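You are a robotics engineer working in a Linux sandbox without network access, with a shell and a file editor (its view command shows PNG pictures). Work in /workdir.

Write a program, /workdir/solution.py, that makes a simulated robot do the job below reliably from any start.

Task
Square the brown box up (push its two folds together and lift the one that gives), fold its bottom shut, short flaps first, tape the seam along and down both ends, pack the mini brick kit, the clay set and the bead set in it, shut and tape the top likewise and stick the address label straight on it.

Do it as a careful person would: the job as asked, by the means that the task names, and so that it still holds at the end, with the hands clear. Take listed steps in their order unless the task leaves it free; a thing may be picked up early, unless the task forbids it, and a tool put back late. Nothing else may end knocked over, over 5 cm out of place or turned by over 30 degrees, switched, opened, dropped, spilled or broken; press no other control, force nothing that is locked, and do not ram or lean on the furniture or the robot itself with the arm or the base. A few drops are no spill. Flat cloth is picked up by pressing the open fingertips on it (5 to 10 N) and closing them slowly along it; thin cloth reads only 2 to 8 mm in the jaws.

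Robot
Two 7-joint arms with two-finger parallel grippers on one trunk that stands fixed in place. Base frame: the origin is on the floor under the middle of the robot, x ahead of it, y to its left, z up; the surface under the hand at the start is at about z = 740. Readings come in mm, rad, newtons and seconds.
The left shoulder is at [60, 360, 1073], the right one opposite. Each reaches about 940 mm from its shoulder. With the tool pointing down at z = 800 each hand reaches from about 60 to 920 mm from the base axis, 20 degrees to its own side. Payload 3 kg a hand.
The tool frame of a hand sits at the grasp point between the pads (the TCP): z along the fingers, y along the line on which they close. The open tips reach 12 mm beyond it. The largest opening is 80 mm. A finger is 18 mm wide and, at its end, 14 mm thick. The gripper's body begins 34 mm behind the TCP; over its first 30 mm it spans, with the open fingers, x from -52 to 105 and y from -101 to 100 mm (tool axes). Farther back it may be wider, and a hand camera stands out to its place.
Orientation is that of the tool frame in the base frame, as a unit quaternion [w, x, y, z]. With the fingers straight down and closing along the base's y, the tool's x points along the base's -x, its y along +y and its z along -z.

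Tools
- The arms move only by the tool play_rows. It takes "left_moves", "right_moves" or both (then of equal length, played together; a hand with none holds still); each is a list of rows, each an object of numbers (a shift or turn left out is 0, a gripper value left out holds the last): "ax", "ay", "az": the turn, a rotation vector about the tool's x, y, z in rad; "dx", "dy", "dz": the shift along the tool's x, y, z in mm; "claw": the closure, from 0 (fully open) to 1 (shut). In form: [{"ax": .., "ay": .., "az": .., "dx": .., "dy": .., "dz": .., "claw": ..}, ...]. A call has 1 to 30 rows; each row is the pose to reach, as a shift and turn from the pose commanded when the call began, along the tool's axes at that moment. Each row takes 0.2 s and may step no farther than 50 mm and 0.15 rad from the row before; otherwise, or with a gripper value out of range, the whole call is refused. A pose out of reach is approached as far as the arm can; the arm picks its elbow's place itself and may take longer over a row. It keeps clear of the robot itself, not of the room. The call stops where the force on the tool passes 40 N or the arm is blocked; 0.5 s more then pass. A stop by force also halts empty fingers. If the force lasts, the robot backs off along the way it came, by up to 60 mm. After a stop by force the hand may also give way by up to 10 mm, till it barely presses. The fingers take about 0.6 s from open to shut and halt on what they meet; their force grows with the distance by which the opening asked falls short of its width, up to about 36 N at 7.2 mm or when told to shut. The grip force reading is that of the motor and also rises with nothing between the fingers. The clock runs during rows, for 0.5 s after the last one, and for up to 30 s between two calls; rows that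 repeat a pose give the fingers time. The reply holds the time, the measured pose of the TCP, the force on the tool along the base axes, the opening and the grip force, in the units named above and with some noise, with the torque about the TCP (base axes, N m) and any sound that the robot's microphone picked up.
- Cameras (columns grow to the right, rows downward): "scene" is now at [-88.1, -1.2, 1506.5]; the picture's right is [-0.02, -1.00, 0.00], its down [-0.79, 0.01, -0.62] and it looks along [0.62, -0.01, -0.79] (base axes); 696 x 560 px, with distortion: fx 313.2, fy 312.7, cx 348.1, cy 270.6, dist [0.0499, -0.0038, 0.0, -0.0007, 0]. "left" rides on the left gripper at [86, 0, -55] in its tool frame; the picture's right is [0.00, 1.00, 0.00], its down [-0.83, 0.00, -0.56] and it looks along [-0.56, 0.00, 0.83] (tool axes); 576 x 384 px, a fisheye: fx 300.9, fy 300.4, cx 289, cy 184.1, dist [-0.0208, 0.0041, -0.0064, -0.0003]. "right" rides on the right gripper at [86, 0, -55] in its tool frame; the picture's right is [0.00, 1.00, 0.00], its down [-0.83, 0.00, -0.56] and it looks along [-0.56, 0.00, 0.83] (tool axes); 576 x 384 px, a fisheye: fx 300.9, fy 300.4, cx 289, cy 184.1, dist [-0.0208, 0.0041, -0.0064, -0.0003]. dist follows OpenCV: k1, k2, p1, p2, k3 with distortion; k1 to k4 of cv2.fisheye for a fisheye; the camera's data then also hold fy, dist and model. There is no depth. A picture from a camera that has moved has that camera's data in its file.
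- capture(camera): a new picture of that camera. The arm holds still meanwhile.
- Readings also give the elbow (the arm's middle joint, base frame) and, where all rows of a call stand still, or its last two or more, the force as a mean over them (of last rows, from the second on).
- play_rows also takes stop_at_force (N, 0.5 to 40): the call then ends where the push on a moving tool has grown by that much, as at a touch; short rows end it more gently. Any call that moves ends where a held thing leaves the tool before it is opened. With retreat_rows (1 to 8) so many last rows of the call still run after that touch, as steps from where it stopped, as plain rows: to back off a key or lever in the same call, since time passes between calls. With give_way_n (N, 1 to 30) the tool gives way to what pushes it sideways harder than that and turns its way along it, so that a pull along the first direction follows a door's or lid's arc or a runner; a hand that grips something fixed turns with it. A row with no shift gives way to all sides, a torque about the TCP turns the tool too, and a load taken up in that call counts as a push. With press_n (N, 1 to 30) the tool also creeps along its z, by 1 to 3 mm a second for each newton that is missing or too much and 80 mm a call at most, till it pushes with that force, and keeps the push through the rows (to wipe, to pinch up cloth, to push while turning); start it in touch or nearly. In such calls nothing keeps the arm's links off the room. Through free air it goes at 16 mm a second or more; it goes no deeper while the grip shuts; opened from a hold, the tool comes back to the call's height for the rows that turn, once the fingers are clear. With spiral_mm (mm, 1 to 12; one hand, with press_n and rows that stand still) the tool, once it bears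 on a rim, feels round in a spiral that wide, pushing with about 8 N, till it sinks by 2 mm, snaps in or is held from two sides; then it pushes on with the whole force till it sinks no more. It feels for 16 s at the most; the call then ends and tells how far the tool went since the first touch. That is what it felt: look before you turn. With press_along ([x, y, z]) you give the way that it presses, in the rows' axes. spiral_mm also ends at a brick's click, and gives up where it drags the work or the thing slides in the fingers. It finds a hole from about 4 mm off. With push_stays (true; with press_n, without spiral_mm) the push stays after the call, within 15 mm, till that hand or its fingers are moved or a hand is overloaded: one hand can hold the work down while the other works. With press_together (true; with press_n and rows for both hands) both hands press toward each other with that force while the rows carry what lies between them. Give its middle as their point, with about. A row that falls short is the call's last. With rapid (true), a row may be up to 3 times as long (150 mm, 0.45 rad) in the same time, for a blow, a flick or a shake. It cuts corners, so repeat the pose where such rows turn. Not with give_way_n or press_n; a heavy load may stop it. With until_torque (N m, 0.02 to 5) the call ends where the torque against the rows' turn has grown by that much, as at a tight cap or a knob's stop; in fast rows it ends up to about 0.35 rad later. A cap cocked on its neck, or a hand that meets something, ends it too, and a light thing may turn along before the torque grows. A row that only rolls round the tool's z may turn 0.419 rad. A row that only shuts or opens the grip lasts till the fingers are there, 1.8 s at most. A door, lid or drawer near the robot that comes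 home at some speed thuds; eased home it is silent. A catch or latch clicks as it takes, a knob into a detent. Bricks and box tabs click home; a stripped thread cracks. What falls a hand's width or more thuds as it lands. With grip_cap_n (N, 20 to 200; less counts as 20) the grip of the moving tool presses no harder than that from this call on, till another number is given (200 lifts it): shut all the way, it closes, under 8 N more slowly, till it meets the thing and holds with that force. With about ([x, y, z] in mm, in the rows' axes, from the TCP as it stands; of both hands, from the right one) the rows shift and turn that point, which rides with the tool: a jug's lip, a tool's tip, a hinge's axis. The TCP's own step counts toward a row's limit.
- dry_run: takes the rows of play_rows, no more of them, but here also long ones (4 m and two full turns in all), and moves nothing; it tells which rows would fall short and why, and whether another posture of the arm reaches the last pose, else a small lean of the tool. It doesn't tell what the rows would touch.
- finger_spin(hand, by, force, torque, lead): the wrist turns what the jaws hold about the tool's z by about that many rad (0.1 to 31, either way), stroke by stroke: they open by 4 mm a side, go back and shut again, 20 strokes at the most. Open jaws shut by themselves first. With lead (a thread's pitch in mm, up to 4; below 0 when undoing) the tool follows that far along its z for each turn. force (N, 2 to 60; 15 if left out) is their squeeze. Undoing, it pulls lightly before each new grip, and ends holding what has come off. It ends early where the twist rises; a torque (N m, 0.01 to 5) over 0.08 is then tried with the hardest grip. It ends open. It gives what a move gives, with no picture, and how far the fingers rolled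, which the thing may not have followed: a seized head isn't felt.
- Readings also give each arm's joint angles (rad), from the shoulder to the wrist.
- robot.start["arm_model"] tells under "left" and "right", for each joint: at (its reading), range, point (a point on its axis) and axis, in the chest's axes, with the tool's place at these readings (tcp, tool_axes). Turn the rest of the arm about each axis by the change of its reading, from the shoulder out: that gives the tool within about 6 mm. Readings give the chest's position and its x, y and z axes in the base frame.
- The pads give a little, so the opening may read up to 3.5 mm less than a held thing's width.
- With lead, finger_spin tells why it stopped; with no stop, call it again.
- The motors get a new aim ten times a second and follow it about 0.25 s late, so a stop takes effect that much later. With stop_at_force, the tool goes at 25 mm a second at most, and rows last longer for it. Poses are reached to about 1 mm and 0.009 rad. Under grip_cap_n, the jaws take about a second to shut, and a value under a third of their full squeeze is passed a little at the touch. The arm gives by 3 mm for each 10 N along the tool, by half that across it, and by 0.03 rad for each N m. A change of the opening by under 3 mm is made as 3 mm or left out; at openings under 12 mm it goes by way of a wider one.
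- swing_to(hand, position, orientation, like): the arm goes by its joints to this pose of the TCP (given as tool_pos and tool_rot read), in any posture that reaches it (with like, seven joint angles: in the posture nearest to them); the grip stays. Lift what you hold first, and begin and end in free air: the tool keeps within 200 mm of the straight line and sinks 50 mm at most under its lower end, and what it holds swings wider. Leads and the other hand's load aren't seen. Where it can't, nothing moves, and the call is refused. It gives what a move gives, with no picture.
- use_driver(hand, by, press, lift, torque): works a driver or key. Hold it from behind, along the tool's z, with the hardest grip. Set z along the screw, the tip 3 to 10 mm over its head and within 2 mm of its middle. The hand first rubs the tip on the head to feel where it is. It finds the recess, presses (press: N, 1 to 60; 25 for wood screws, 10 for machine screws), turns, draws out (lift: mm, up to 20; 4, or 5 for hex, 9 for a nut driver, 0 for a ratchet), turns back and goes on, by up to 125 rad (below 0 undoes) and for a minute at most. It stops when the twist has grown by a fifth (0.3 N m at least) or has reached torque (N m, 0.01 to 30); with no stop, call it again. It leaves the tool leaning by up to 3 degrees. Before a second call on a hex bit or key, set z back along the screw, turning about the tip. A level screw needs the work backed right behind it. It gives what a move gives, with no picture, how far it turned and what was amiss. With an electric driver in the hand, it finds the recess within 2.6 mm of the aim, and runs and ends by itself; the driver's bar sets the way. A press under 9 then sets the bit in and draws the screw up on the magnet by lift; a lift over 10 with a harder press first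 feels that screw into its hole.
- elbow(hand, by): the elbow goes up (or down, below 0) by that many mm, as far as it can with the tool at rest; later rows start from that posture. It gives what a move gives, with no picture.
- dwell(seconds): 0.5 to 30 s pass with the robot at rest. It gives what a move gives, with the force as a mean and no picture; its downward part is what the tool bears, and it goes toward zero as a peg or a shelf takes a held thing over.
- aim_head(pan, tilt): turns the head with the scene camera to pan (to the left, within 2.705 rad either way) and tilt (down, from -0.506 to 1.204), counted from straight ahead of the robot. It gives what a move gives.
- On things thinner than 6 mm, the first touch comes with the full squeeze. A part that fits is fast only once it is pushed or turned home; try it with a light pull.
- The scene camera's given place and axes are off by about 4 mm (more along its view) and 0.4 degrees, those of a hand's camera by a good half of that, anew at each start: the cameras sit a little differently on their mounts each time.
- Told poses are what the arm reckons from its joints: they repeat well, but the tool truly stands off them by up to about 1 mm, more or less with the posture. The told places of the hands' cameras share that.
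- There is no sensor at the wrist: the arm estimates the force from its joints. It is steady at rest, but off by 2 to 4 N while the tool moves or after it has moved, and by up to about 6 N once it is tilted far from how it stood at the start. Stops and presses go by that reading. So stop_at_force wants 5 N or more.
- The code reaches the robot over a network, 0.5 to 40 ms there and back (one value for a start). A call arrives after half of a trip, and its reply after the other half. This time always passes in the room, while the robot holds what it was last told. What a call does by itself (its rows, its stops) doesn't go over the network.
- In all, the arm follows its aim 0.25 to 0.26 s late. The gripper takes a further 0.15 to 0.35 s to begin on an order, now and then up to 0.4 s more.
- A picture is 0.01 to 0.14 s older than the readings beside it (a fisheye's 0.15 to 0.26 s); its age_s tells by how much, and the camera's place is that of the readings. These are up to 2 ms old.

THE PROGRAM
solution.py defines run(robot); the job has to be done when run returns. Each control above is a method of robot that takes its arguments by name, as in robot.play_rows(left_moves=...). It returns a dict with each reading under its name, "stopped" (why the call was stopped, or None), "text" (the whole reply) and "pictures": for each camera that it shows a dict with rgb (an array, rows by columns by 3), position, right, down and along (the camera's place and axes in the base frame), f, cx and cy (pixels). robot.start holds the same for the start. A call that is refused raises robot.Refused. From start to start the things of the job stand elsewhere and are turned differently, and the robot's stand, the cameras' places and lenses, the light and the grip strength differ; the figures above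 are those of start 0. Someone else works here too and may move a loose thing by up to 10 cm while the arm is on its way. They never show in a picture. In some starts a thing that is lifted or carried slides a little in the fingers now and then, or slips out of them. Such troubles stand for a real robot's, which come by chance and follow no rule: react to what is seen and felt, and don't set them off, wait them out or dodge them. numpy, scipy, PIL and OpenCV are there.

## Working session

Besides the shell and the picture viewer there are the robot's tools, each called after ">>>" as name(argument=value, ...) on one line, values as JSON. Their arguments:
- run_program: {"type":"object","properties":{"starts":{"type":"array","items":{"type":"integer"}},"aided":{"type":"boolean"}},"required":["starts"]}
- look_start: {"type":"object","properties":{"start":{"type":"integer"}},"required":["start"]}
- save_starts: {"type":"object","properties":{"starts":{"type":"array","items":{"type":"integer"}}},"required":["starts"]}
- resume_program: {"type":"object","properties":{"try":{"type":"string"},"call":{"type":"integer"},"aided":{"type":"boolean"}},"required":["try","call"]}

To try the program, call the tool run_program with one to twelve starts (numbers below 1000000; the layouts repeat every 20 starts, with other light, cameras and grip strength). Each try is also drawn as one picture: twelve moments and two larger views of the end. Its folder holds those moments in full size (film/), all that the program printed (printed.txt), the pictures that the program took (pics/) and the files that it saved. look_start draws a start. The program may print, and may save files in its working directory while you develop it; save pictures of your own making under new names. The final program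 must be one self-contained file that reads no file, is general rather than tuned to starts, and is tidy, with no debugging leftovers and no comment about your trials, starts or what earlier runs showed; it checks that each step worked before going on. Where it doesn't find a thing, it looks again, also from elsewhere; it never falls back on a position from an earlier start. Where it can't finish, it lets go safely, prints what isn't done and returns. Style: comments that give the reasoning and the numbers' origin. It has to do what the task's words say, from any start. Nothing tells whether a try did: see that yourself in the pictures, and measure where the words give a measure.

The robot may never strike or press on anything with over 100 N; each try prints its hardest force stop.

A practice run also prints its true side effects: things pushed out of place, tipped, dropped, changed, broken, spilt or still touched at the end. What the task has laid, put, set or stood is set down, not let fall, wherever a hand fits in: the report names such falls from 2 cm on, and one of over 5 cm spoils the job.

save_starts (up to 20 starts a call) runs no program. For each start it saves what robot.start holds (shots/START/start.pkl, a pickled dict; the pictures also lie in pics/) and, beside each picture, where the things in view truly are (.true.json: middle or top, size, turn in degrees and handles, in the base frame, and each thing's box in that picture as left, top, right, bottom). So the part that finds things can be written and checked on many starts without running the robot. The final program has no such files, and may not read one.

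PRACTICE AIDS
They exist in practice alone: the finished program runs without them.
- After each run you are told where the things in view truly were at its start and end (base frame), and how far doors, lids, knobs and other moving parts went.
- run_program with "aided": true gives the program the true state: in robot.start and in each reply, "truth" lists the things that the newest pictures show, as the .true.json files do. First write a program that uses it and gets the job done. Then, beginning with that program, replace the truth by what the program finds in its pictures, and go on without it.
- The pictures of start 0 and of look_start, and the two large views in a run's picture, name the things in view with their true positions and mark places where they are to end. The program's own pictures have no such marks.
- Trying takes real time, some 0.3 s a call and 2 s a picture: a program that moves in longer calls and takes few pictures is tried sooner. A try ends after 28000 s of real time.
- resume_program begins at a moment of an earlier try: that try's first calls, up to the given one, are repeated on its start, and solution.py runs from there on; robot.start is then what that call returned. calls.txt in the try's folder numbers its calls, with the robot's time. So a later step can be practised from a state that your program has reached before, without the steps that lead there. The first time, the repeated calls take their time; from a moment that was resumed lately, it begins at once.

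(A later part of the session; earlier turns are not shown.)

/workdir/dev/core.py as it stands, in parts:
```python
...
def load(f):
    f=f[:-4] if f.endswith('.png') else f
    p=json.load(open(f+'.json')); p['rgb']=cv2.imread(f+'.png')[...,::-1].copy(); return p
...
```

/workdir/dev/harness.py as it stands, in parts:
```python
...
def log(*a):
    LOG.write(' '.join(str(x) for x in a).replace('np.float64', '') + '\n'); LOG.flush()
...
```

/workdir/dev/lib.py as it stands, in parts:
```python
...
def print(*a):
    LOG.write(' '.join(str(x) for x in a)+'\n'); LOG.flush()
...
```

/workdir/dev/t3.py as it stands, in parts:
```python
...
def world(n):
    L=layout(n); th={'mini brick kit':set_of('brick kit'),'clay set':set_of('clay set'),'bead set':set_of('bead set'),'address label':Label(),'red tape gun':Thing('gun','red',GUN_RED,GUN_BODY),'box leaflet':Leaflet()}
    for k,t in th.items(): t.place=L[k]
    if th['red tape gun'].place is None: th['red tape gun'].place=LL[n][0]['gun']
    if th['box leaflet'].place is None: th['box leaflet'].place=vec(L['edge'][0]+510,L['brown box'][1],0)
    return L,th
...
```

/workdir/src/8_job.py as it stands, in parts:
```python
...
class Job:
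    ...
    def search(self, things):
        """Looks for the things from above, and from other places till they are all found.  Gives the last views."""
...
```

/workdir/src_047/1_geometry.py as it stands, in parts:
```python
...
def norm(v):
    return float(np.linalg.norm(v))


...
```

```bash
cd /workdir; cat dev/t5.py; cat dev/rec.py; cat dev/v5.py; cat dev/lg.sh; ls runs | tail -30
```

```text
exec(open('/workdir/dev/t3.py').read().split("if __name__")[0])
import traceback
def mockrun(n):
    L,th=world(n); M=Mock(n); J=Job(M); rig=J.rig
    real={'brown box':L['brown box'],'brick kit':th['mini brick kit'].place,'clay set':th['clay set'].place,'bead set':th['bead set'].place,'tape gun':th['red tape gun'].place,'address label':th['address label'].place,'leaflet':th['box leaflet'].place}
    def find(s,views):
        if s.place is None: s.place=np.array(real[s.name],float)
        return True
    Box.refit=lambda s,*a,**k:(s,1); Thing.find=find; rig.look=lambda *c:[None]*len(c); J.edge=(vec(L['edge'][0],0,TABLE),X); Box.holds=lambda *a:True; Label.find=find; Label.gone=lambda *a:True; J.check_label=lambda:0
    globals()['table_edge']=lambda v:J.edge
    def feel(poses,push,goal,depths):
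        d=depths[len(depths)//3]; rig.go(poses(d)); M.t+=.7*len(depths)//3; return d
    rig.feel=feel; J.hold_down=lambda h,p,f,first=0:rig.go({h:p(0)}) or 0
    def push(f): rig.sounds+='rip'; return 7
    J.roller_push=push; J.astride=lambda *a:True
    g0=rig.grip
    def grip(h,c,*a):
        g0(h,c,*a)
        if c==1: f=sys._getframe(1); M.w[h]=f.f_locals.get('width',22); rig.reply=M.reply()
    rig.grip=grip
    o=f'{n:2d}'; t0=time.time(); s0=J.slide; a0=J.take
    def slide(g): nonlocal o; o+=f' slide{(g-J.flat.place).round()}'; s0(g)
    def take(t,w):
        nonlocal o; r=a0(t,w); room=Obstacles([x for x in J.sets+J.fixed if x is not t]).room(swept([grasp_at(t.place,r[1])],hand_points(SETS[t.name][2]+14))); o+=f" {t.name[:2]}{r[0][0].upper()}"+(f'(room {room:.0f})' if room<5 else ''); return r
    J.slide=slide; J.take=take
    for k,(_,st) in enumerate([(w,st) for w,sts in J.stages() for st in sts]):
        M.gap=999; M.room=9; sw=M.swings
        try: st()
        except Trouble as e: o+=f' FAIL {k} {st.__name__}: {e} {[(f.name,f.lineno) for f in traceback.extract_tb(e.__traceback__)][1:]} {M.q}'; break
        if M.gap<30: o+=f' gap{k}={M.gap:.0f}'+(f' {M.where}\n' if os.environ.get('V') else '')
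        if M.room<.06: o+=f' lim{k}={M.room:.2f}'+(f' {M.lim}\n' if os.environ.get('V') else '')
        if st.__name__ in('turn_bottom_up','bring_near','lay_down'): o+=f' {J.box.place.astype(int)}'
    print(o,f'| sim {M.t:.0f}s swings {M.swings} cpu {time.time()-t0:.0f}',flush=True)
if __name__=='__main__':
    for n in eval(sys.argv[1]): mockrun(n)
exec(open('/workdir/dev/core.py').read())
H=open('/workdir/dev/harness.py').read(); exec(H[H.index('def freeze'):])
def records(run):
    f=open(f'/workdir/runs/{run}/record.pkl','rb'); out=[]
    while True:
        try: out.append(pickle.load(f))
        except EOFError: break
    return out
class Rec:
    def __init__(s,run):
        s.run=run; s.R=records(run); s.meta={a[1]:a for a in s.R if a[0]=='view'}; s.cache={}
        files=sorted(glob.glob(f'/workdir/runs/{run}/pics/*.png'),key=lambda f:int(os.path.basename(f).split('_')[0]))
        s.files={}; ks=[k for k in s.meta]
        for k in ks:
            for f in files:
                if f not in s.files.values() and np.allclose(json.load(open(f[:-4]+'.json'))['position'],s.meta[k][2]['position'],atol=.06): s.files[k]=f; break
    def view(s,n):
        if n not in s.cache:
            _,_,pic,balls,*cast=s.meta[n]; pic=dict(pic,rgb=cv2.imread(s.files[n])[...,::-1].copy()); s.cache[n]=View(pic,balls,*cast); s.cache[n].cam=s.files[n].split('_')[-1][:-4]
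        return s.cache[n]
def true_box(T):
    if 'brown box back wall' not in T: return None
    a,b=np.array(T['brown box']['centre']),np.array(T['brown box back wall']['centre']); c=(a+b)/2
    return vec(c[0],c[1],wrap(T['brown box']['yaw']-90,180)+90)
exec(open('/workdir/dev/v2.py').read().split("for run in")[0])
# v5.py name run:firstview ...   overlays the true outline (yellow) and the mask used (cyan)
ims=[]; name=sys.argv[1]
for a in sys.argv[2:]:
    run,n=a.split(':'); r=Rec(run); rec=[x for x in r.R if x[0]=='find' and x[1]==name and x[3][0]==int(n)][0]; k=TN.get(name,name)
    t=mk(name); t.place=rec[2]; vs=[r.view(i) for i in rec[3]]; ok=t.find(vs); true=true_place(k,rec[4][k]) if k in rec[4] else t.place; print(ok,t.place,true)
    for v,m in zip(vs,t.masks(vs,true)): ims.append(show(v,[placed(t.shape,true)],m)[20:520,90:750])
cv2.imwrite('/workdir/m.png',tile(ims,3))
#!/bin/bash
# lg.sh run fromstep [tostep]
awk -v a="== $2 " -v b="== ${3:-999} " 'index($0,a)==1{p=1} index($0,b)==1{p=0} p' /workdir/runs/$1/log.txt | grep -v -E "capture|^  File|^    |Traceback|cpu" | sed 's/STOP.*/STOP/; s/  */ /g; s/\[ /[/g' | cut -c1-${W:-170}
036_start7
037_start7
038_start7
039_start7
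040_start7
041_start22
041_start24
041_start27
041_start38
044_start22
044_start24
044_start27
044_start38
045_start27
046_start22
046_start24
046_start27
046_start38
047_start27
047_start29
047_start35
047_start38
048_start20
048_start21
048_start23
048_start26
048_start28
048_start30
048_start34
048_start58
```

```bash
cd /workdir; cat dev/slides.py; python dev/slides.py 048; python dev/slides.py 047; python dev/slides.py 046; for r in 048_start20 048_start58; do echo == $r; grep -n "gun@" runs/$r/log.txt | sed 's/box\[.*//; s/  */ /g' | awk '{print}' | grep -E "take_gun|start_tape|set_down|enter|rise|swing|cut_tape|return" | cut -c1-200 | head -40; done
```

```text
import re,sys,glob
for f in sorted(sum([glob.glob(f'/workdir/runs/{a}*/log.txt') for a in sys.argv[1:]],[])):
    last=None; o=[]
    for l in open(f):
        m=re.search(r'#(\d+) \S+ (\w+).* (\w+)@\[([^\]]*)\] y(\S+) t(\S+) g(\d+)',l)
        if 'left the tool' in l and '#' in l: o.append('DROP'+l.split()[0]+l.split()[2])
        if m:
            v=[int(x) for x in m[4].split()]; n=int(m[1])
            if last and last[0]==m[3] and n-last[2]<6:
                if max(abs(a-b) for a,b in zip(v,last[1]))>2 and m[3]!='bel': o.append(f'#{n}{m[2]}{last[1]}->{v}')
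            else: o.append(f'|{m[3]}{v}g{m[7]}')
            last=(m[3],v,n)
    print(f.split('/')[-2],' '.join(o).replace(', ',','))
048_start20 |gun[-42,17,14]g22 #164start_tape[-41,21,14]->[-42,17,14] #213swing[-45,14,13]->[-44,17,16] |kit[1,0,22]g22 |set[-1,-2,21]g22 |set[-1,0,9]g22 |gun[-43,17,14]g22 #493start_tape[-42,20,14]->[-44,17,13] DROP#538set_down
048_start21 |gun[-42,17,13]g36 |kit[-2,0,21]g22 |set[5,2,21]g21 |set[1,0,9]g17 |gun[-42,17,13]g36 |bel[5,25,44]g36
048_start23 |gun[-44,16,14]g27 |kit[-4,0,21]g16 |set[3,0,21]g16 |set[2,0,10]g17 |gun[-43,17,14]g27 |bel[4,26,49]g26
048_start26 |kit[1,-1,21]g18 |gun[-38,17,12]g38 |set[1,0,11]g19 |kit[0,-1,21]g18 |set[1,1,21]g19 |set[-1,-1,11]g18 |gun[-38,17,11]g38 |bel[2,26,48]g39
048_start28 |kit[2,0,21]g18 |gun[-44,17,14]g37 |kit[1,0,21]g17 |set[-1,0,20]g18 |set[-4,0,9]g18 |gun[-45,17,14]g37 |bel[1,24,43]g37
048_start30 |gun[-41,18,12]g30 |kit[58,0,21]g17 #341pack_set[57,0,21]->[60,0,-7] |set[3,2,21]g17 |set[2,-1,9]g17
048_start34 |gun[-41,17,13]g27 |kit[-4,0,21]g16 |set[-1,0,21]g16 |set[-1,1,18]g18 DROP#470pack_set |set[0,-1,18]g18 DROP#553pack_set |set[-1,0,9]g16 |gun[-41,17,13]g27 #697start_tape[-40,20,13]->[-42,17,14] |bel[-3,25,46]g27
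048_start58 |gun[-44,18,13]g21 DROP#161start_tape
047_start27 |gun[-42,17,12]g22 DROP#144start_tape
047_start29 |gun[-41,17,13]g33 |kit[-1,0,22]g18 |set[0,0,21]g19 |set[0,0,19]g18 |gun[-41,17,13]g32 |bel[2,25,50]g33
047_start35 |gun[-42,17,14]g41 |kit[0,0,21]g21 |set[-2,0,22]g17 #412pack_set[-3,-1,21]->[-3,0,25] |set[-2,0,17]g21 #441pack_set[-2,0,16]->[-1,0,27] |gun[-42,17,13]g41 |bel[0,25,47]g40
047_start38 
046_start22 |set[2,0,21]g20 |set[-1,0,18]g20 |gun[-40,17,13]g43 |kit[14,-30,32]g34 #385take[14,-30,32]->[12,-31,51] |kit[5,0,21]g16 |set[4,0,21]g17 |set[0,0,18]g17 |gun[-40,18,12]g43 |bel[4,25,44]g40
046_start24 |gun[-39,17,12]g36 |kit[-4,0,21]g18 |set[-2,0,21]g18 |set[3,0,19]g17 DROP#383pack_set |set[2,0,18]g17 |gun[-40,17,12]g36 |bel[-2,25,43]g36
046_start27 |gun[-41,17,14]g22 #163start_tape[-40,21,14]->[-43,18,15] #193finish_tape[-42,20,15]->[-43,17,15] #212swing[-46,14,14]->[-44,18,16] DROP#214set_down
046_start38 |gun[-40,17,12]g24 #202start_tape[-40,20,13]->[-42,17,13] #231finish_tape[-41,20,12]->[-42,17,13] #251set_down[-45,13,12]->[-44,17,14] |gun[-40,17,13]g24 #329clear_hands[-39,23,13]->[-42,17,14] #334set_down[-43,17,14]->[-44,17,18]
== 048_start20
181: #145 178s start_tape L[ 419 -224 942] F[ 0 -3 18] w80.0 R[ 440 -619 1225] F[ 0 2 -5] w22.0 T[-0.4 0.2 0. ] gun@[-41 17 14] y11 t1 g22 
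182: #146 179s enter L[ 419 -224 942] F[ 0 -2 18] w80.0 R[ 439 -619 1225] F[ 0 2 -5] w22.0 gun@[-41 17 14] y11 t1 g22 
184: #148 183s start_tape L[ 419 -224 942] F[ 1 -2 18] w80.0 R[ 510 26 1225] F[ 2 -1 -6] w22.0 gun@[-42 17 14] y142 t90 g22 
185: #149 185s start_tape L[ 419 -224 942] F[ 1 0 20] w80.0 R[ 500 -5 1065] F[ 3 2 -5] w22.0 gun@[-42 17 14] y-130 t91 g22 
200: #164 200s start_tape L[ 419 -224 943] F[ 0 -2 19] w80.0 R[ 465 -105 1128] F[ 2 2 -6] w22.0 gun@[-42 17 14] y72 t91 g22 
247: #205 241s cut_tape L[ 385 -151 943] F[ 3 -2 16] w80.0 T[0.1 0. 0.4] R[ 350 -439 1001] F[ 2 -2 -6] w23.2 T[-0.6 0.2 0.1] gun@[-45 14 13] y69 t90 g22 
248: #206 242s cut_tape L[ 385 -151 943] F[ 2 0 17] w80.0 R[ 353 -428 1014] F[ 3 1 -5] w23.2 T[-0.5 0. 0.4] gun@[-45 14 14] y69 t90 g22 
249: #207 242s cut_tape L[ 385 -151 943] F[ 2 -1 16] w80.0 R[ 358 -417 1025] F[ 3 0 -5] w23.2 T[-0.4 0.1 0.1] gun@[-45 14 13] y68 t90 g22 
250: #208 243s cut_tape L[ 385 -151 943] F[ 2 -3 16] w80.0 R[ 362 -404 1034] F[ 3 2 -6] w23.2 gun@[-45 14 14] y69 t90 g22 
251: #209 244s cut_tape L[ 385 -151 943] F[ 2 0 17] w80.0 T[0.1 0. 0.4] R[ 366 -391 1044] F[ 2 0 -5] w23.2 gun@[-46 14 13] y68 t89 g22 | heard: snap 
252: #210 245s cut_tape L[ 385 -151 943] F[ 2 0 17] w80.0 R[ 351 -435 1044] F[ 1 2 -6] w23.2 gun@[-46 14 13] y68 t89 g22 
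253: #211 247s cut_tape L[ 385 -151 943] F[ 2 -1 17] w80.0 R[ 354 -425 1180] F[ 2 1 -6] w23.2 gun@[-45 14 13] y68 t89 g22 
254: #212 248s cut_tape L[ 385 -151 1003] F[ 2 -4 0] w80.0 R[ 354 -425 1180] F[ 2 1 -6] w23.2 gun@[-45 14 13] y68 t89 g22 
257: #213 252s swing swing_to R[ 439 -619 1130] F[-1 2 -4] w22.0 gun@[-44 17 16] y11 t1 g22 qr[ 0.7 -1.1 -1.1 2.4 -0.8 1.2 -0.2] 
259: #215 255s set_down R[ 439 -619 792] F[ 0 1 -5] w22.0 gun@[-43 17 16] y11 t1 g23 
563: #474 586s start_tape L[ 400 -198 859] F[ 0 1 18] w79.8 R[ 440 -616 1142] F[ 1 3 -4] w22.0 T[-0.4 0.3 0.1] gun@[-43 17 14] y11 t1 g22 
564: #475 587s swing swing_to L[ 400 -198 859] F[ 0 2 18] w79.8 R[ 440 -616 1141] F[ 1 2 -4] w22.0 T[-0.4 0.3 0.1] gun@[-43 17 14] y11 t1 g22 qr[-2.3 1.3 2.1 2.3 -1. 1.4 -0.1] 
566: #477 591s start_tape L[ 400 -198 859] F[ 1 0 18] w79.8 R[ 507 47 1142] F[ 3 1 -5] w22.0 gun@[-43 18 13] y164 t91 g22 
567: #478 594s start_tape L[ 400 -198 859] F[ 0 1 19] w79.8 R[493 18 982] F[ 3 1 -6] w22.0 gun@[-43 17 14] y-127 t91 g22 
582: #493 610s start_tape L[ 400 -198 859] F[ 0 1 19] w79.8 R[ 452 -80 1046] F[ 2 2 -6] w22.0 gun@[-44 17 13] y68 t90 g22 
629: #534 650s cut_tape L[ 368 -120 859] F[ 1 -2 16] w79.8 R[ 313 -405 918] F[ 2 0 -6] w23.2 T[-0.5 0.2 0.4] gun@[-46 14 14] y67 t91 g22 | heard: snap, rip 
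630: #535 651s cut_tape L[ 368 -120 859] F[ 1 -2 16] w79.8 R[ 296 -448 919] F[ 2 1 -6] w23.2 gun@[-47 14 14] y67 t91 g22 
631: #536 653s cut_tape L[ 368 -120 859] F[ 1 -3 16] w79.8 R[ 319 -392 1098] F[ 2 2 -6] w23.2 gun@[-46 15 13] y66 t90 g22 | heard: snap 
632: #537 655s cut_tape L[ 369 -120 920] F[ 1 -4 0] w79.8 R[ 320 -392 1098] F[ 2 1 -6] w23.2 gun@[-47 14 14] y66 t90 g22 
== 048_start58
```

```bash
cd /workdir; grep -n -A3 -B6 "left the tool" runs/048_start20/log.txt runs/048_start58/log.txt runs/047_start27/log.txt runs/046_start27/log.txt runs/048_start34/log.txt runs/046_start24/log.txt | grep "#" | grep -v capture | sed 's/box\[.*//; s/  */ /g; s/^runs.//; s/log.txt//' | cut -c1-260
```

```text
048_start20/-629- #534 650s cut_tape L[ 368 -120 859] F[ 1 -2 16] w79.8 R[ 313 -405 918] F[ 2 0 -6] w23.2 T[-0.5 0.2 0.4] gun@[-46 14 14] y67 t91 g22 | heard: snap, rip 
048_start20/-630- #535 651s cut_tape L[ 368 -120 859] F[ 1 -2 16] w79.8 R[ 296 -448 919] F[ 2 1 -6] w23.2 gun@[-47 14 14] y67 t91 g22 
048_start20/-631- #536 653s cut_tape L[ 368 -120 859] F[ 1 -3 16] w79.8 R[ 319 -392 1098] F[ 2 2 -6] w23.2 gun@[-46 15 13] y66 t90 g22 | heard: snap 
048_start20/-632- #537 655s cut_tape L[ 369 -120 920] F[ 1 -4 0] w79.8 R[ 320 -392 1098] F[ 2 1 -6] w23.2 gun@[-47 14 14] y66 t90 g22 
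048_start20/:635: #538 658s set_down R[ 441 -617 1085] F[ 0 3 -1] w0.0 gap203(13, 10) ql[-0.9 -0.7 2. 2.5 0.4 -0.2 0.6] qr[-2.4 1.1 2. 2.4 -0.9 1.2 -0.1] STOP stopped in row 14 (right hand): the held thing left the tool; the commanded pose is now the measured 
048_start20/-650- #539 659s clear_hands L[ 369 -120 950] F[ 2 -3 1] w79.8 
048_start20/-651- #540 660s rise L[ 369 -120 999] F[ 2 -4 0] w79.8 
048_start58/-195- #158 199s take_gun L[ 376 -218 943] F[-1 3 16] w80.0 T[-0.4 -0.4 -0.3] R[ 428 -643 814] F[1 2 0] w63.9 
048_start58/-196- #159 202s take_gun L[ 376 -218 943] F[-2 3 16] w80.0 T[-0.3 -0.4 -0.3] R[ 428 -642 769] F[0 1 1] w63.9 
048_start58/-197- #160 203s grip L[ 376 -218 943] F[-1 3 16] w80.0 T[-0.3 -0.4 -0.3] R[ 427 -642 769] F[1 2 2] w22.1 gun@[-44 18 13] y25 t0 g21 
048_start58/:200: #161 207s start_tape R[ 427 -643 1073] F[1 1 0] w0.0 gap125(12, 6) ql[-1.3 -0.5 2.5 2.2 0.3 -0.1 0.2] qr[-0.4 -0.3 -0.4 2.4 0.2 0.9 -1.3] STOP stopped in row 13 (right hand): the held thing left the tool; the commanded pose is now the measure
048_start58/-215- #162 208s clear_hands L[ 376 -218 974] F[1 3 0] w80.0 T[-0.5 0. -0.2] 
048_start58/-216- #163 209s rise L[ 376 -218 996] F[ 0 2 -3] w80.0 T[-0.5 -0.1 0.1] 
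047_start27/-175- #141 172s take_gun L[ 418 -227 943] F[ 1 -2 20] w80.1 R[ 439 -617 769] F[-2 -2 1] w64.4 
047_start27/-178- #143 174s grip L[ 418 -227 943] F[ 1 -2 19] w80.1 R[ 439 -618 768] F[-2 -3 0] w22.1 gun@[-42 17 12] y10 t0 g22 
047_start27/:181: #144 178s start_tape R[ 438 -617 1162] F[-1 -1 0] w0.0 gap152(15, 6) ql[-0.1 1.2 1.4 2. -2. 1. 1.3] qr[-0.9 -0.5 0.2 2.3 0.4 1.1 -1.1] STOP stopped in row 17 (right hand): the held thing left the tool; the commanded pose is now the measured o
047_start27/-196- #145 179s clear_hands L[ 419 -227 974] F[2 0 0] w80.1 
047_start27/-197- #146 181s rise L[ 419 -228 1127] F[ 3 0 -2] w80.1 
046_start27/-252- #210 245s cut_tape L[ 386 -149 944] F[ 1 0 17] w80 R[ 358 -424 1180] F[ 1 0 -3] w23 T[-0.8 -0.2 0.2] gun@[-46 14 14] y69 t89 g22 
046_start27/-255- #211 246s return_gun L[ 387 -149 1004] F[ 4 -1 -1] w80 gun@[-46 14 14] y69 t89 g22 
046_start27/-256- #212 251s swing swing_to R[ 440 -618 1130] F[-1 -1 -3] w22 gun@[-44 18 16] y10 t1 g22 qr[ 0.7 -1. -1.1 2.4 -0.8 1.2 -0.2] 
046_start27/-257- #213 dry right_moves ok
046_start27/:258: #214 253s set_down R[ 440 -618 847] F[-2 -1 0] w0 gap185(15, 10) ql[-0.3 1.1 1.6 2.2 -1.9 1.4 1.8] qr[ 1. -1. -1.8 2.5 -1.4 0.6 0. ] STOP stopped in row 9 (right hand): the held thing left the tool; the commanded pose is now the measured one 
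046_start27/-273- #215 254s clear_hands L[ 386 -149 1033] F[ 2 -2 2] w80 
046_start27/-274- #216 256s rise L[ 387 -148 1131] F[ 2 -2 1] w80 
048_start34/-584- #466 555s take L[730 138 775] F[-1 1 0] w54.0 
048_start34/-587- #468 556s grip L[730 138 775] F[-1 0 -1] w39.6 set@[-1 1 18] y-4 t0 g18 
048_start34/-588- #469 557s take L[730 139 805] F[ 0 0 -3] w39.6 set@[-1 1 18] y-4 t0 g17 
048_start34/:590: #470 560s pack_set L[ 683 95 1010] F[0 0 0] w18.9 gap362(14, 14) ql[-0.4 0.9 1.2 1.5 -0.9 1.4 -2.4] qr[ 1.1 -0.3 -1.2 2. -0.3 1.7 0.1] STOP stopped in row 8 (left hand): the held thing left the tool; the commanded pose is now the measured one
048_start34/-591- #471 561s pack_set dwell 
048_start34/-592- #472 563s pack_set L[ 422 -145 1010] F[0 0 0] w0.0 
048_start34/-593- #473 565s pack_set L[ 422 -145 932] F[ 0 1 -1] w0.0 
048_start34/-689- #549 629s take L[736 149 775] F[ 0 1 -1] w54.0 
048_start34/-692- #551 630s grip L[736 149 775] F[0 2 0] w39.8 set@[ 0 -1 18] y3 t0 g18 
048_start34/-693- #552 632s take L[736 149 805] F[ 0 0 -2] w39.8 set@[ 1 -1 18] y3 t0 g18 
048_start34/:695: #553 635s pack_set L[ 584 8 1011] F[-2 2 0] w12.0 gap259(15, 14) ql[-0.1 0.5 0.8 1.8 -0.4 1.1 0.7] qr[ 1.1 -0.3 -1.1 2. -0.3 1.6 0.1] STOP stopped in row 13 (left hand): the held thing left the tool; the commanded pose is now the measured one
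048_start34/-696- #554 636s pack_set dwell 
048_start34/-697- #555 639s pack_set L[ 423 -144 1010] F[0 0 1] w0.0 
048_start34/-698- #556 640s pack_set L[ 422 -144 931] F[-2 1 -2] w0.0 
046_start24/-449- #379 458s take R[ 780 -167 800] F[1 0 1] w54 
046_start24/-450- #380 459s take R[ 780 -167 776] F[ 1 0 -1] w54 
046_start24/-451- #381 461s grip R[ 780 -167 776] F[ 1 0 -1] w39 set@[ 3 0 19] y-148 t0 g17 
046_start24/-452- #382 462s take R[ 780 -167 805] F[ 1 0 -2] w39 set@[ 3 0 18] y-148 t0 g17 
046_start24/:453: #383 464s pack_set R[ 780 -167 962] F[1 0 0] w10 gap107(15, 9) ql[-1.1 -0.4 1.4 1.9 0.4 1.7 0.1] qr[-2.2 -1.1 2. 1.2 1. 1.4 -0.7] STOP stopped in row 5 (right hand): the held thing left the tool; the commanded pose is now the measured one | h
046_start24/-465- #384 465s clear_hands L[ 490 153 1160] F[ 1 -3 0] w80 
046_start24/-466- #385 466s grip L[ 490 153 1160] F[ 1 -3 0] w80 
```

```bash
cd /workdir; ls runs/048_start58 runs/048_start58/film; ls start0/pics; cat shots/20/pics/000_scene.true.json | python -c "
import json,sys
for t in json.load(sys.stdin): print({k:v for k,v in t.items() if k!='box'})" | cut -c1-330 | head -40
```

```text
runs/048_start58:
calls.txt
film
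film.png
log.txt
marks.pkl
pics
printed.txt
record.pkl
solution.py

runs/048_start58/film:
00_0s.png
01_16s.png
02_33s.png
03_56s.png
04_84s.png
05_106s.png
06_136s.png
07_161s.png
08_193s.png
09_227s.png
10_249s.png
11_266s.png
000_left.json
000_left.png
000_right.json
000_right.png
000_scene.json
000_scene.pngTraceback (most recent call last):
  File "<string>", line 3, in <module>
    for t in json.load(sys.stdin): print({k:v for k,v in t.items() if k!='box'})
                                                         ^^^^^^^
AttributeError: 'str' object has no attribute 'items'
```

```bash
cd /workdir; W=230 dev/lg.sh 048_start34 1 4 | head -70; cat runs/048_start*/printed.txt | head -40
```

```text
== 1 reach_folds (call 12, 6s)
 #13 11s enter R[682 -291 1130] F[-1 0 1] w48.0 
 #14 14s swing swing_to L[486 110 1130] F[-2 -2 0] w80.0 ql[-0.9 -0.8 1.1 2.2 0.8 1.4 -1.2] 
 #15 15s enter L[486 110 1130] F[-2 0 0] w48.0 R[682 -291 1130] F[1 1 2] w48.0 
 #16 dry left_moves right_moves ok
 #17 17s reach_folds L[486 110 854] F[1 -1 1] w48.0 R[681 -291 856] F[0 0 2] w48.0 
 find brown box: [583.2 -91.6 116.3] (0.2s) err [-3.1 -0.2 0.3]
== 2 open_up (call 20, 17s)
 #21 20s open_up L[484 110 760] F[0 0 1] w48.0 R[682 -293 762] F[1 0 3] w48.0 box[549 -15 742] y-64 w2 b0,-0,0,0 t0,-0,0,0 
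 #22 20s feel L[483 111 756] F[1 1 -1] w48.0 
 #23 21s feel L[483 110 755] F[1 0 1] w48.0 
 #24 22s feel L[483 110 754] F[0 0 2] w48.0 
 #25 22s feel L[483 110 754] F[-1 0 7] w48.1 
 #26 23s open_up L[485 109 754] F[0 -1 0] w48.0 R[682 -291 757] F[0 1 4] w48.0 
 #27 24s feel L[487 102 754] F[0 0 -1] w48.0 R[678 -285 757] F[1 -1 2] w48.0 
 #28 25s feel L[488 101 754] F[-1 -1 0] w48.0 R[678 -284 757] F[1 -1 2] w48.0 box[549 -14 742] y-64 w2 b0,-0,0,0 t0,-0,0,0 
 #29 25s feel L[488 101 755] F[-2 2 0] w48.0 T[-0.1 -0.1 -0.5] R[677 -284 757] F[3 -3 3] w48.0 box[549 -15 742] y-64 w2 b0,-0,0,0 t0,-0,0,0 
 #30 26s feel L[489 101 755] F[-4 6 0] w48.0 T[-0.2 -0. -0.6] R[677 -284 757] F[4 -6 2] w48.0 box[549 -14 742] y-64 w2 b0,-0,0,0 t0,-0,0,0 
 #31 27s open_up L[489 100 754] F[-4 7 0] w48.0 T[-0.2 -0.1 -0.5] R[677 -284 772] F[4 -7 0] w48.0 box[550 -15 746] y-64 w2 b0,-0,0,0 t0,-0,0,0 
 #32 28s open_up L[490 99 755] F[-9 15 3] w48.0 T[-0.1 0.1 -0.6] R[677 -285 772] F[8 -14 1] w48.0 box[550 -16 746] y-64 w2 b0,-0,0,0 t0,-0,0,0 
 #33 30s open_up L[493 92 757] F[-6 10 -3] w48.0 R[679 -288 816] F[4 -9 2] w48.0 box[553 -22 760] y-64 w2 b0,-0,0,0 t0,-0,0,0 
 #34 33s open_up L[510 64 754] F[-2 5 2] w48.1 R[687 -303 892] F[1 -1 2] w48.0 gap206(2, 7) ql[-1.5 -1. 2.2 2.2 1.7 0.8 -1.6] qr[0.1 0.5 -0. 1.9 0. 0.8 -1.9] STOP
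<run_path>.Stopped: stopped in row 14 (left hand): the force on the tool passed its limit at 43 N (the readings are from after the stop); the commanded pose is now the measured one

 #35 34s clear_hands L[509 66 782] F[-5 12 -4] w48.0 R[688 -307 894] F[5 -8 5] w48.0 box[567 -47 801] y-64 w2 b0,-0,0,0 t0,-0,0,-0 
 MOVED brown box [567.0, -47.0, 801.0] -> [546.0, -26.0, 742.0] yaw -64.0->-65.0 tilt 0 hand at 297
 #36 36s rise L[509 64 1130] F[1 0 -1] w48.0 | heard: thud box[546 -26 742] y-65 w3 b0,0,-0,0 t0,1,-1,1 
 #37 38s grip L[509 64 1130] F[1 0 -1] w80.0 
 #38 39s clear_hands R[686 -303 921] F[1 1 0] w48.0 
 #39 41s rise R[686 -304 1130] F[1 1 2] w48.0 box[546 -26 742] y-65 w3 b0,0,-0,0 t-1,1,-1,1 
 #40 42s grip R[686 -304 1130] F[0 2 1] w80.0 
 #41 46s enter L[489 120 1130] F[-1 1 0] w80.0 R[500 -441 1130] F[1 2 2] w80.0 
 #42 dry left_moves right_moves ok
 find tape gun: [592.1 -438. 20.5] (0.0s) err [-1.9 2. 1.5]
 find brown box: [579.5 -103.2 114.9] (0.1s) err [-2.4 -0.1 -0.1]
 #46 47s enter L[489 120 1130] F[0 0 0] w80.0 R[500 -441 1130] F[2 2 2] w80.0 
 #47 dry left_moves right_moves ok
 find brick kit: [415.5 354.4 18.6] (0.0s) err [-2.5 -1.6 -0.4]
 find clay set: [451.4 194.5 22.1] (0.1s) err [-2.6 -0.5 0.1]
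 find bead set: [726.5 137.5 175.4] (0.0s) err [-2.5 0.5 -0.6]
== 1 reach_folds (call 50, 47s)
 #51 51s enter R[672 -305 1130] F[0 -1 2] w48.0 
 #52 53s swing swing_to L[485 100 1130] F[-1 -1 0] w80.0 ql[-1. -0.9 1.1 2.1 0.9 1.5 -1.3] 
 #53 55s enter L[485 99 1130] F[-1 -1 0] w48.0 R[672 -305 1130] F[-1 1 2] w48.0 
 #54 dry left_moves right_moves ok
 #55 57s reach_folds L[486 100 854] F[-1 -1 0] w48.0 R[672 -305 856] F[0 0 1] w48.0 
 find brown box: [579.3 -103.1 114.3] (0.3s) err [-2.6 -0.1 -0.7]
== 2 open_up (call 58, 57s)
 #59 59s open_up L[486 102 759] F[0 -2 0] w48.0 R[671 -307 762] F[1 0 2] w48.0 
 #60 60s feel L[487 102 756] F[-1 -1 0] w48.0 
 #61 60s feel L[487 102 755] F[0 -1 1] w48.0 
 #62 61s feel L[487 102 754] F[0 -1 1] w48.0 
 #63 62s feel L[487 102 753] F[-1 -1 5] w47.7 
 #64 62s feel L[487 102 753] F[-2 -1 8] w47.7 
 #65 63s open_up L[487 100 754] F[-1 1 -1] w48.0 R[670 -305 757] F[0 -1 4] w48.0 
 #66 64s feel L[490 94 754] F[1 1 0] w48.0 R[668 -298 757] F[1 -1 2] w48.0 box[546 -25 742] y-65 w3 b0,0,-0,0 t-1,1,-1,1 
 #67 65s feel L[490 93 754] F[0 2 0] w48.0 R[667 -298 756] F[1 -2 2] w48.1 box[547 -24 742] y-66 w3 b0,0,-0,0 t-1,1,-1,1 
 #68 66s feel L[491 93 754] F[-3 6 0] w48.0 R[667 -298 757] F[3 -5 2] w48.1 
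 #69 66s feel L[492 93 754] F[-4 8 0] w48.0 R[667 -298 757] F[4 -8 2] w48.1 box[547 -25 742] y-66 w3 b0,0,-0,0 t-1,1,-1,1 
 #70 67s feel L[492 93 754] F[-6 10 2] w48.0 R[666 -298 758] F[6 -11 2] w48.1 
 #71 68s open_up L[492 92 754] F[-5 9 0] w48.0 R[667 -298 772] F[5 -10 1] w48.1 box[548 -26 742] y-66 w8 b0,0,-0,0 t-1,1,-1,1 
 #72 69s open_up L[494 91 754] F[-11 19 1] w48.0 R[667 -299 773] F[8 -18 3] w48.1 box[549 -27 742] y-66 w8 b0,0,-0,0 t-1,1,-1,1 
 #73 71s open_up L[497 81 757] F[-5 6 -1] w48.0 R[666 -298 816] F[3 -5 2] w48.0 box[553 -37 743] y-66 w24 b0,0,-0,0 t-1,1,-1,1 
 #74 77s open_up L[544 -23 755] F[-3 4 -2] w48.0 T[-0.4 -0.1 -0.3] R[653 -267 915] F[4 -5 2] w48.0 box[612 -169 766] y-66 w91 b0,0,-0,0 t-1,1,-1,1 
== 3 set_creases (call 74, 77s)
 #75 78s set_creases R[654 -270 887] F[3 -5 4] w48.0 box[613 -172 752] y-66 w99 b0,0,-0,0 t-1,1,-1,1 
 #76 79s feel L[544 -23 756] F[-4 5 -1] w48.0 T[-0.5 -0.1 -0.3] R[654 -270 883] F[2 -4 3] w48.0 box[613 -172 750] y-66 w100 b0,0,-0,0 t-1,1,-1,1 
 #77 80s feel L[543 -23 756] F[-4 5 -1] w48.0 T[-0.5 -0.3 -0.3] R[653 -270 881] F[3 -5 3] w48.0 box[614 -174 749] y-66 w102 b0,0,-0,0 t-1,1,-1,1 
 #78 80s feel L[543 -23 756] F[-4 5 0] w48.0 T[-0.5 -0.2 -0.3] R[654 -269 880] F[1 -4 3] w48.0 box[613 -172 743] y-66 w103 b0,0,-0,0 t-1,1,-1,1 
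 #79 81s feel R[654 -269 878] F[2 -3 2] w48.0 box[614 -173 743] y-66 w104 b0,0,-0,0 t-1,1,-1,1 
[27 return_gun call 538] Could not put the tape gun back: stopped in row 14 (right hand): the held thing left the tool; the commanded pose is now the measured one.
Could not put the tape gun back: the tape gun was not found.
Could not put the tape gun back: the tape gun was not found.
Not done: put the tape gun back; stick the label on; press the label on.
The box is packed, taped and labelled.
The box is packed, taped and labelled.
The box is packed, taped and labelled.
The box is packed, taped and labelled.
[20 fold_short_flaps call 418] Could not fold the top's short flaps: stopped in row 20 (left hand): the force on the tool passed its limit at 44 N (the readings are from after the stop); the commanded pose is now the measured one.
[20 fold_short_flaps call 452] Could not fold the top's short flaps: stopped in row 20 (left hand): the force on the tool passed its limit at 44 N (the readings are from after the stop); the commanded pose is now the measured one.
[20 fold_short_flaps call 486] Could not fold the top's short flaps: stopped in row 20 (left hand): the force on the tool passed its limit at 43 N (the readings are from after the stop); the commanded pose is now the measured one.
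Not done: fold the top's short flaps; shut and tape the top; put the tape gun back; stick the label on; press the label on.
[2 open_up call 34] Could not square the box up: stopped in row 14 (left hand): the force on the tool passed its limit at 43 N (the readings are from after the stop); the commanded pose is now the measured one.
[16 splay call 356] Could not open its top wide: stopped in row 8 (left hand): the force on the tool passed its limit at 40 N (the readings are from after the stop); the commanded pose is now the measured one.
[19 pack_set call 474] Could not pack the bead set: the bead set is not seen in the box.
[19 pack_set call 557] Could not pack the bead set: the bead set is not seen in the box.
The box is packed, taped and labelled.
[8 start_tape call 161] Could not shut and tape the bottom: stopped in row 13 (right hand): the held thing left the tool; the commanded pose is now the measured one.
Could not shut and tape the bottom: the tape gun was not found.
Could not shut and tape the bottom: the tape gun was not found.
Not done: shut and tape the bottom; put the tape gun back; lay the box down; stand it up; draw it near; open its top wide; pack the brick kit; pack the clay set; pack the bead set; fold the top's short flaps; shut and tape the top; put the tape gun back; stick the label on; press the label on.
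```

```bash
cd /workdir; cat dev/t3.py | head -70; cat dev/core.py; cd dev; python - <<'E'
exec(open('/workdir/dev/t3.py').read().split("if __name__")[0])
np.set_printoptions(suppress=True,precision=0)
for n in range(20):
    L,th=world(n); print(n,{k[:7]:tuple(int(x) for x in v.place) for k,v in th.items()},L['brown box'].round())
E
```

```text
exec(open('/workdir/dev/mock.py').read())
LL=pickle.load(open('/workdir/dev/layouts.pkl','rb'))
def world(n):
    L=layout(n); th={'mini brick kit':set_of('brick kit'),'clay set':set_of('clay set'),'bead set':set_of('bead set'),'address label':Label(),'red tape gun':Thing('gun','red',GUN_RED,GUN_BODY),'box leaflet':Leaflet()}
    for k,t in th.items(): t.place=L[k]
    if th['red tape gun'].place is None: th['red tape gun'].place=LL[n][0]['gun']
    if th['box leaflet'].place is None: th['box leaflet'].place=vec(L['edge'][0]+510,L['brown box'][1],0)
    return L,th
if __name__=='__main__':
  for n in eval(sys.argv[1]):
    L,th=world(n); rig=Rig(Mock(n)); T=list(th.values()); P=Planner(rig,(vec(L['edge'][0],0,TABLE),X),T[4],T[3:],T[:3]); t0=time.time()
    def tag(pts): return ''.join(t.name[1] for t in T[:3] if Obstacles([t]).room(pts)<5)
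    pl=P.flat_place(L['brown box']); o=f"{n:2d} e{L['edge'][0]:.0f} slide {pl-L['brown box']} {tag(P.flat_points(pl))} {time.time()-t0:.0f}s"
    c=P.to_bottom_work(opened(pl))
    if c is None: print(o,'no W'); continue
    o+=f" W{c.goal.place} {[round(P.ease(s),2) for s in [c.whole()]+P.work_stages(c.goal)]} {tag(np.vstack([P.carry_points(c),P.work_points(c.goal)]))} {time.time()-t0:.0f}s"
    c=P.to_side(c.goal)
    if c is None: print(o,'no M'); continue
    o+=f" M{c.goal.place} {P.ease(c.whole()):.2f} {tag(P.carry_points(c))} {time.time()-t0:.0f}s"
    w=P.top_work_place(c.goal)
    if w is None: print(o,'no W2'); continue
    b=c.goal.moved(w,0); o+=f" W2{w} {[round(P.ease(s),2) for s in P.work_stages(b)]} {tag(P.work_points(b))} direct {P.ease(Carry(c.goal,b,65).whole()):.2f} {time.time()-t0:.0f}s"
    print(o.replace('np.float64',''),flush=True)
import glob,json,pickle,sys,os
for f in sorted(glob.glob('/workdir/src/[1-9]_*.py')): exec(compile(open(f).read(),f,'exec'))
np.set_printoptions(suppress=True,precision=1,linewidth=200)
def load(f):
    f=f[:-4] if f.endswith('.png') else f
    p=json.load(open(f+'.json')); p['rgb']=cv2.imread(f+'.png')[...,::-1].copy(); return p
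def truths(n):
    T={}
    for f in glob.glob(f'/workdir/shots/{n}/pics/*.true.json'):
        for t in json.load(open(f))['things']: T[t['name']]=t
    return T
def tile(ims,cols):
    H=max(i.shape[0] for i in ims);W=max(i.shape[1] for i in ims)
    ims=[np.pad(i,((0,H-i.shape[0]+2),(0,W-i.shape[1]+2),(0,0))) for i in ims]
    while len(ims)%cols: ims.append(np.zeros_like(ims[0]))
    return np.vstack([np.hstack(ims[i:i+cols]) for i in range(0,len(ims),cols)])
def show(view,shapes=(),mask=None):
    h=view.hsv.copy(); h[...,0]%=360; im=np.clip(cv2.cvtColor(h,cv2.COLOR_HSV2BGR)*130,0,255).astype(np.uint8); im[~view.valid]//=3
    if mask is not None:
        cv2.drawContours(im,cv2.findContours(mask.astype(np.uint8),cv2.RETR_LIST,cv2.CHAIN_APPROX_NONE)[0],-1,(255,255,0),1)
    for parts in shapes:
        w,n,_=outline(view,parts)
        for p in view.pixels(w@np.vstack(parts)): cv2.circle(im,tuple(np.round(p*4).astype(int).tolist()),3,(0,255,255),-1,shift=2)
    return im
0 {'mini br': (347, 144, 100), 'clay se': (611, 2, -175), 'bead se': (677, -171, 130), 'address': (570, 120, 180), 'red tap': (482, -591, 10), 'box lea': (776, -240, 0)} [ 470. -240.   90.]
1 {'mini br': (340, 155, -90), 'clay se': (461, 236, 102), 'bead se': (687, -248, -170), 'address': (570, 170, 180), 'red tap': (479, -546, 10), 'box lea': (784, -190, 0)} [ 470. -190.   90.]
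2 {'mini br': (387, 266, -78), 'clay se': (476, 159, 91), 'bead se': (718, -201, 91), 'address': (573, 281, 177), 'red tap': (535, -435, 13), 'box lea': (815, -141, 12)} [ 498. -155.  113.]
3 {'mini br': (353, 167, 92), 'clay se': (493, 230, -121), 'bead se': (692, -80, 34), 'address': (640, 151, 180), 'red tap': (554, -445, -8), 'box lea': (796, -141, 0)} [ 486. -142.   92.]
4 {'mini br': (485, 158, -93), 'clay se': (589, 257, 79), 'bead se': (775, -167, -148), 'address': (647, 69, 194), 'red tap': (679, -551, 14), 'box lea': (884, -243, 0)} [ 496. -244.   93.]
5 {'mini br': (379, 90, -93), 'clay se': (461, 76, 92), 'bead se': (769, 16, 0), 'address': (601, 133, 166), 'red tap': (595, -580, 20), 'box lea': (832, -288, 0)} [ 601. -289.  100.]
6 {'mini br': (335, 29, -177), 'clay se': (396, 188, 70), 'bead se': (653, -159, -51), 'address': (520, 120, 180), 'red tap': (429, -596, 10), 'box lea': (727, -260, 0)} [ 420. -240.   90.]
7 {'mini br': (314, 197, 87), 'clay se': (426, 196, -67), 'bead se': (692, -53, 8), 'address': (570, 120, 180), 'red tap': (479, -589, 11), 'box lea': (777, -260, 0)} [ 470. -240.   90.]
8 {'mini br': (467, 75, -12), 'clay se': (505, 243, -63), 'bead se': (757, -34, -101), 'address': (634, 149, 183), 'red tap': (634, -491, 34), 'box lea': (828, -210, 0)} [ 500. -211.  110.]
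9 {'mini br': (357, 214, -91), 'clay se': (486, 190, -88), 'bead se': (703, -89, 91), 'address': (609, 186, 184), 'red tap': (500, -483, 359), 'box lea': (788, -129, -6)} [ 455. -152.   68.]
10 {'mini br': (385, 194, -88), 'clay se': (489, 157, -70), 'bead se': (743, 2, -94), 'address': (628, 214, 167), 'red tap': (527, -538, 1), 'box lea': (812, -146, 2)} [ 521. -221.  104.]
11 {'mini br': (450, 203, -158), 'clay se': (685, -33, -91), 'bead se': (675, -275, -97), 'address': (659, 142, 167), 'red tap': (586, -576, -3), 'box lea': (803, -256, -1)} [ 407. -138.   97.]
12 {'mini br': (350, 79, 106), 'clay se': (458, 157, 82), 'bead se': (663, -345, 149), 'address': (640, 80, 204), 'red tap': (503, -622, 32), 'box lea': (789, -327, 2)} [ 440. -283.   80.]
13 {'mini br': (432, 252, 28), 'clay se': (683, -29, 62), 'bead se': (690, -221, 65), 'address': (570, 220, 180), 'red tap': (481, -492, 10), 'box lea': (777, -160, 0)} [ 470. -140.   90.]
14 {'mini br': (418, 356, -161), 'clay se': (454, 195, -158), 'bead se': (729, 137, -4), 'address': (692, 251, 183), 'red tap': (594, -440, 19), 'box lea': (832, -91, 0)} [586. -91. 116.]
15 {'mini br': (308, 217, 74), 'clay se': (408, 239, 96), 'bead se': (647, -61, 80), 'address': (520, 220, 180), 'red tap': (429, -496, 10), 'box lea': (727, -160, 0)} [ 420. -140.   90.]
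16 {'mini br': (445, 237, 88), 'clay se': (548, 193, 78), 'bead se': (655, -250, 125), 'address': (670, 152, 200), 'red tap': (541, -506, 18), 'box lea': (809, -108, -4)} [ 443. -128.   84.]
17 {'mini br': (374, 169, -88), 'clay se': (485, 138, 101), 'bead se': (701, -311, -66), 'address': (639, 183, 153), 'red tap': (605, -533, 6), 'box lea': (828, -171, 0)} [ 492. -171.   76.]
18 {'mini br': (315, 156, -86), 'clay se': (414, 227, 109), 'bead se': (642, -91, 178), 'address': (437, 11, 166), 'red tap': (462, -606, 25), 'box lea': (749, -145, -6)} [ 400. -316.   94.]
19 {'mini br': (379, 134, -94), 'clay se': (510, 141, -116), 'bead se': (772, -132, 101), 'address': (702, 155, 179), 'red tap': (582, -545, 13), 'box lea': (832, -203, 0)} [ 500. -204.   70.]
```

```bash
cd /workdir; python - <<'E'
import re,glob,numpy as np
for f in sorted(glob.glob('runs/04[1-8]*/log.txt')):
    o=[];w='?'
    for l in open(f):
        m=re.search(r'#(\d+) \S+ (open_up|feel) L\[([^\]]*)\] F\[([^\]]*)\].*R\[([^\]]*)\] F\[([^\]]*)\]',l)
        ww=re.search(r'\] y\S+ w(-?\d+) ',l)
        if ww: w=ww[1]
        if l.startswith('== 3 ') : break
        if m:
            L,FL,R,FR=[np.array(m[k].split(),float) for k in (3,4,5,6)]
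            u=(L-R)*(1,1,0); d=np.linalg.norm(u); u/=d
            if m[2]=='open_up': o.append(f"z{R[2]:.0f}:{(FL-FR)@u/2:.0f}N/{d:.0f}/w{w}")
    if o: print(f.split('/')[1],' '.join(o[1:]))
E
```

```text
041_start22 z771:8N/428/w2 z771:18N/427/w7 z815:7N/418/w20 z910:2N/302/w80
041_start24 z771:8N/428/w2 z771:18N/426/w7 z815:6N/419/w18 z910:0N/304/w79
041_start27 
041_start38 
044_start22 z757:1N/446/w2 z772:9N/428/w2 z772:20N/426/w2 z816:7N/417/w21 z914:5N/268/w93
044_start24 z757:-0N/446/w2 z771:7N/428/w2 z772:17N/426/w7 z815:6N/418/w21 z914:2N/266/w100
044_start27 z757:0N/444/w2 z771:9N/427/w2 z771:20N/426/w7 z815:6N/417/w22 z915:5N/268/w89
044_start38 z756:2N/445/w2 z771:11N/427/w2 z771:22N/427/w7 z814:8N/416/w23 z914:6N/268/w92
046_start22 z756:2N/445/w2 z771:12N/428/w2 z771:19N/427/w7 z815:8N/417/w23 z914:6N/267/w93
046_start24 z757:-1N/446/w2 z771:10N/427/w2 z772:20N/427/w2 z815:6N/417/w23 z915:5N/266/w92
046_start27 z757:0N/445/w2 z771:11N/428/w2 z771:19N/426/w7 z815:9N/417/w23 z915:5N/268/w92
046_start38 z758:-0N/445/w2 z771:8N/427/w2 z772:19N/426/w7 z815:6N/417/w21 z915:4N/268/w89
047_start27 z756:0N/445/w2 z771:11N/427/w2 z771:20N/427/w7 z815:7N/417/w23 z914:5N/268/w92
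047_start29 z757:1N/445/w2 z770:10N/428/w2 z771:21N/426/w7 z815:10N/417/w23 z915:5N/266/w94
047_start35 z757:-0N/445/w2 z770:11N/426/w2 z771:18N/425/w6 z815:7N/416/w23 z914:6N/267/w94
047_start38 z757:0N/445/w2 z771:9N/426/w2 z771:20N/426/w7 z815:7N/417/w21 z915:6N/268/w90
048_start20 z756:-1N/446/w2 z771:10N/427/w2 z771:18N/426/w7 z815:8N/416/w23 z914:4N/266/w95
048_start21 z757:0N/446/w2 z770:10N/427/w2 z770:18N/427/w2 z815:8N/417/w23 z914:3N/264/w101
048_start23 z757:-1N/445/w2 z770:9N/428/w2 z770:18N/426/w7 z814:7N/416/w23 z914:5N/267/w91
048_start26 z756:2N/446/w2 z770:11N/426/w2 z770:21N/426/w2 z814:9N/417/w22 z914:6N/268/w93
048_start28 z757:-0N/445/w2 z772:10N/427/w2 z772:19N/426/w2 z815:8N/417/w23 z915:4N/267/w92
048_start30 z758:-0N/447/w2 z771:11N/428/w2 z771:20N/426/w2 z816:8N/417/w23 z915:6N/267/w91
048_start34 z757:-1N/446/w2 z772:8N/428/w2 z772:17N/427/w2 z816:11N/423/w2 z892:3N/407/w2 z762:-1N/449/w3 z757:1N/444/w3 z772:11N/427/w8 z773:21N/427/w8 z816:7N/415/w24 z915:6N/267/w91
048_start58 z758:1N/445/w2 z771:10N/427/w2 z771:21N/426/w7 z815:7N/417/w22 z915:7N/269/w91
```

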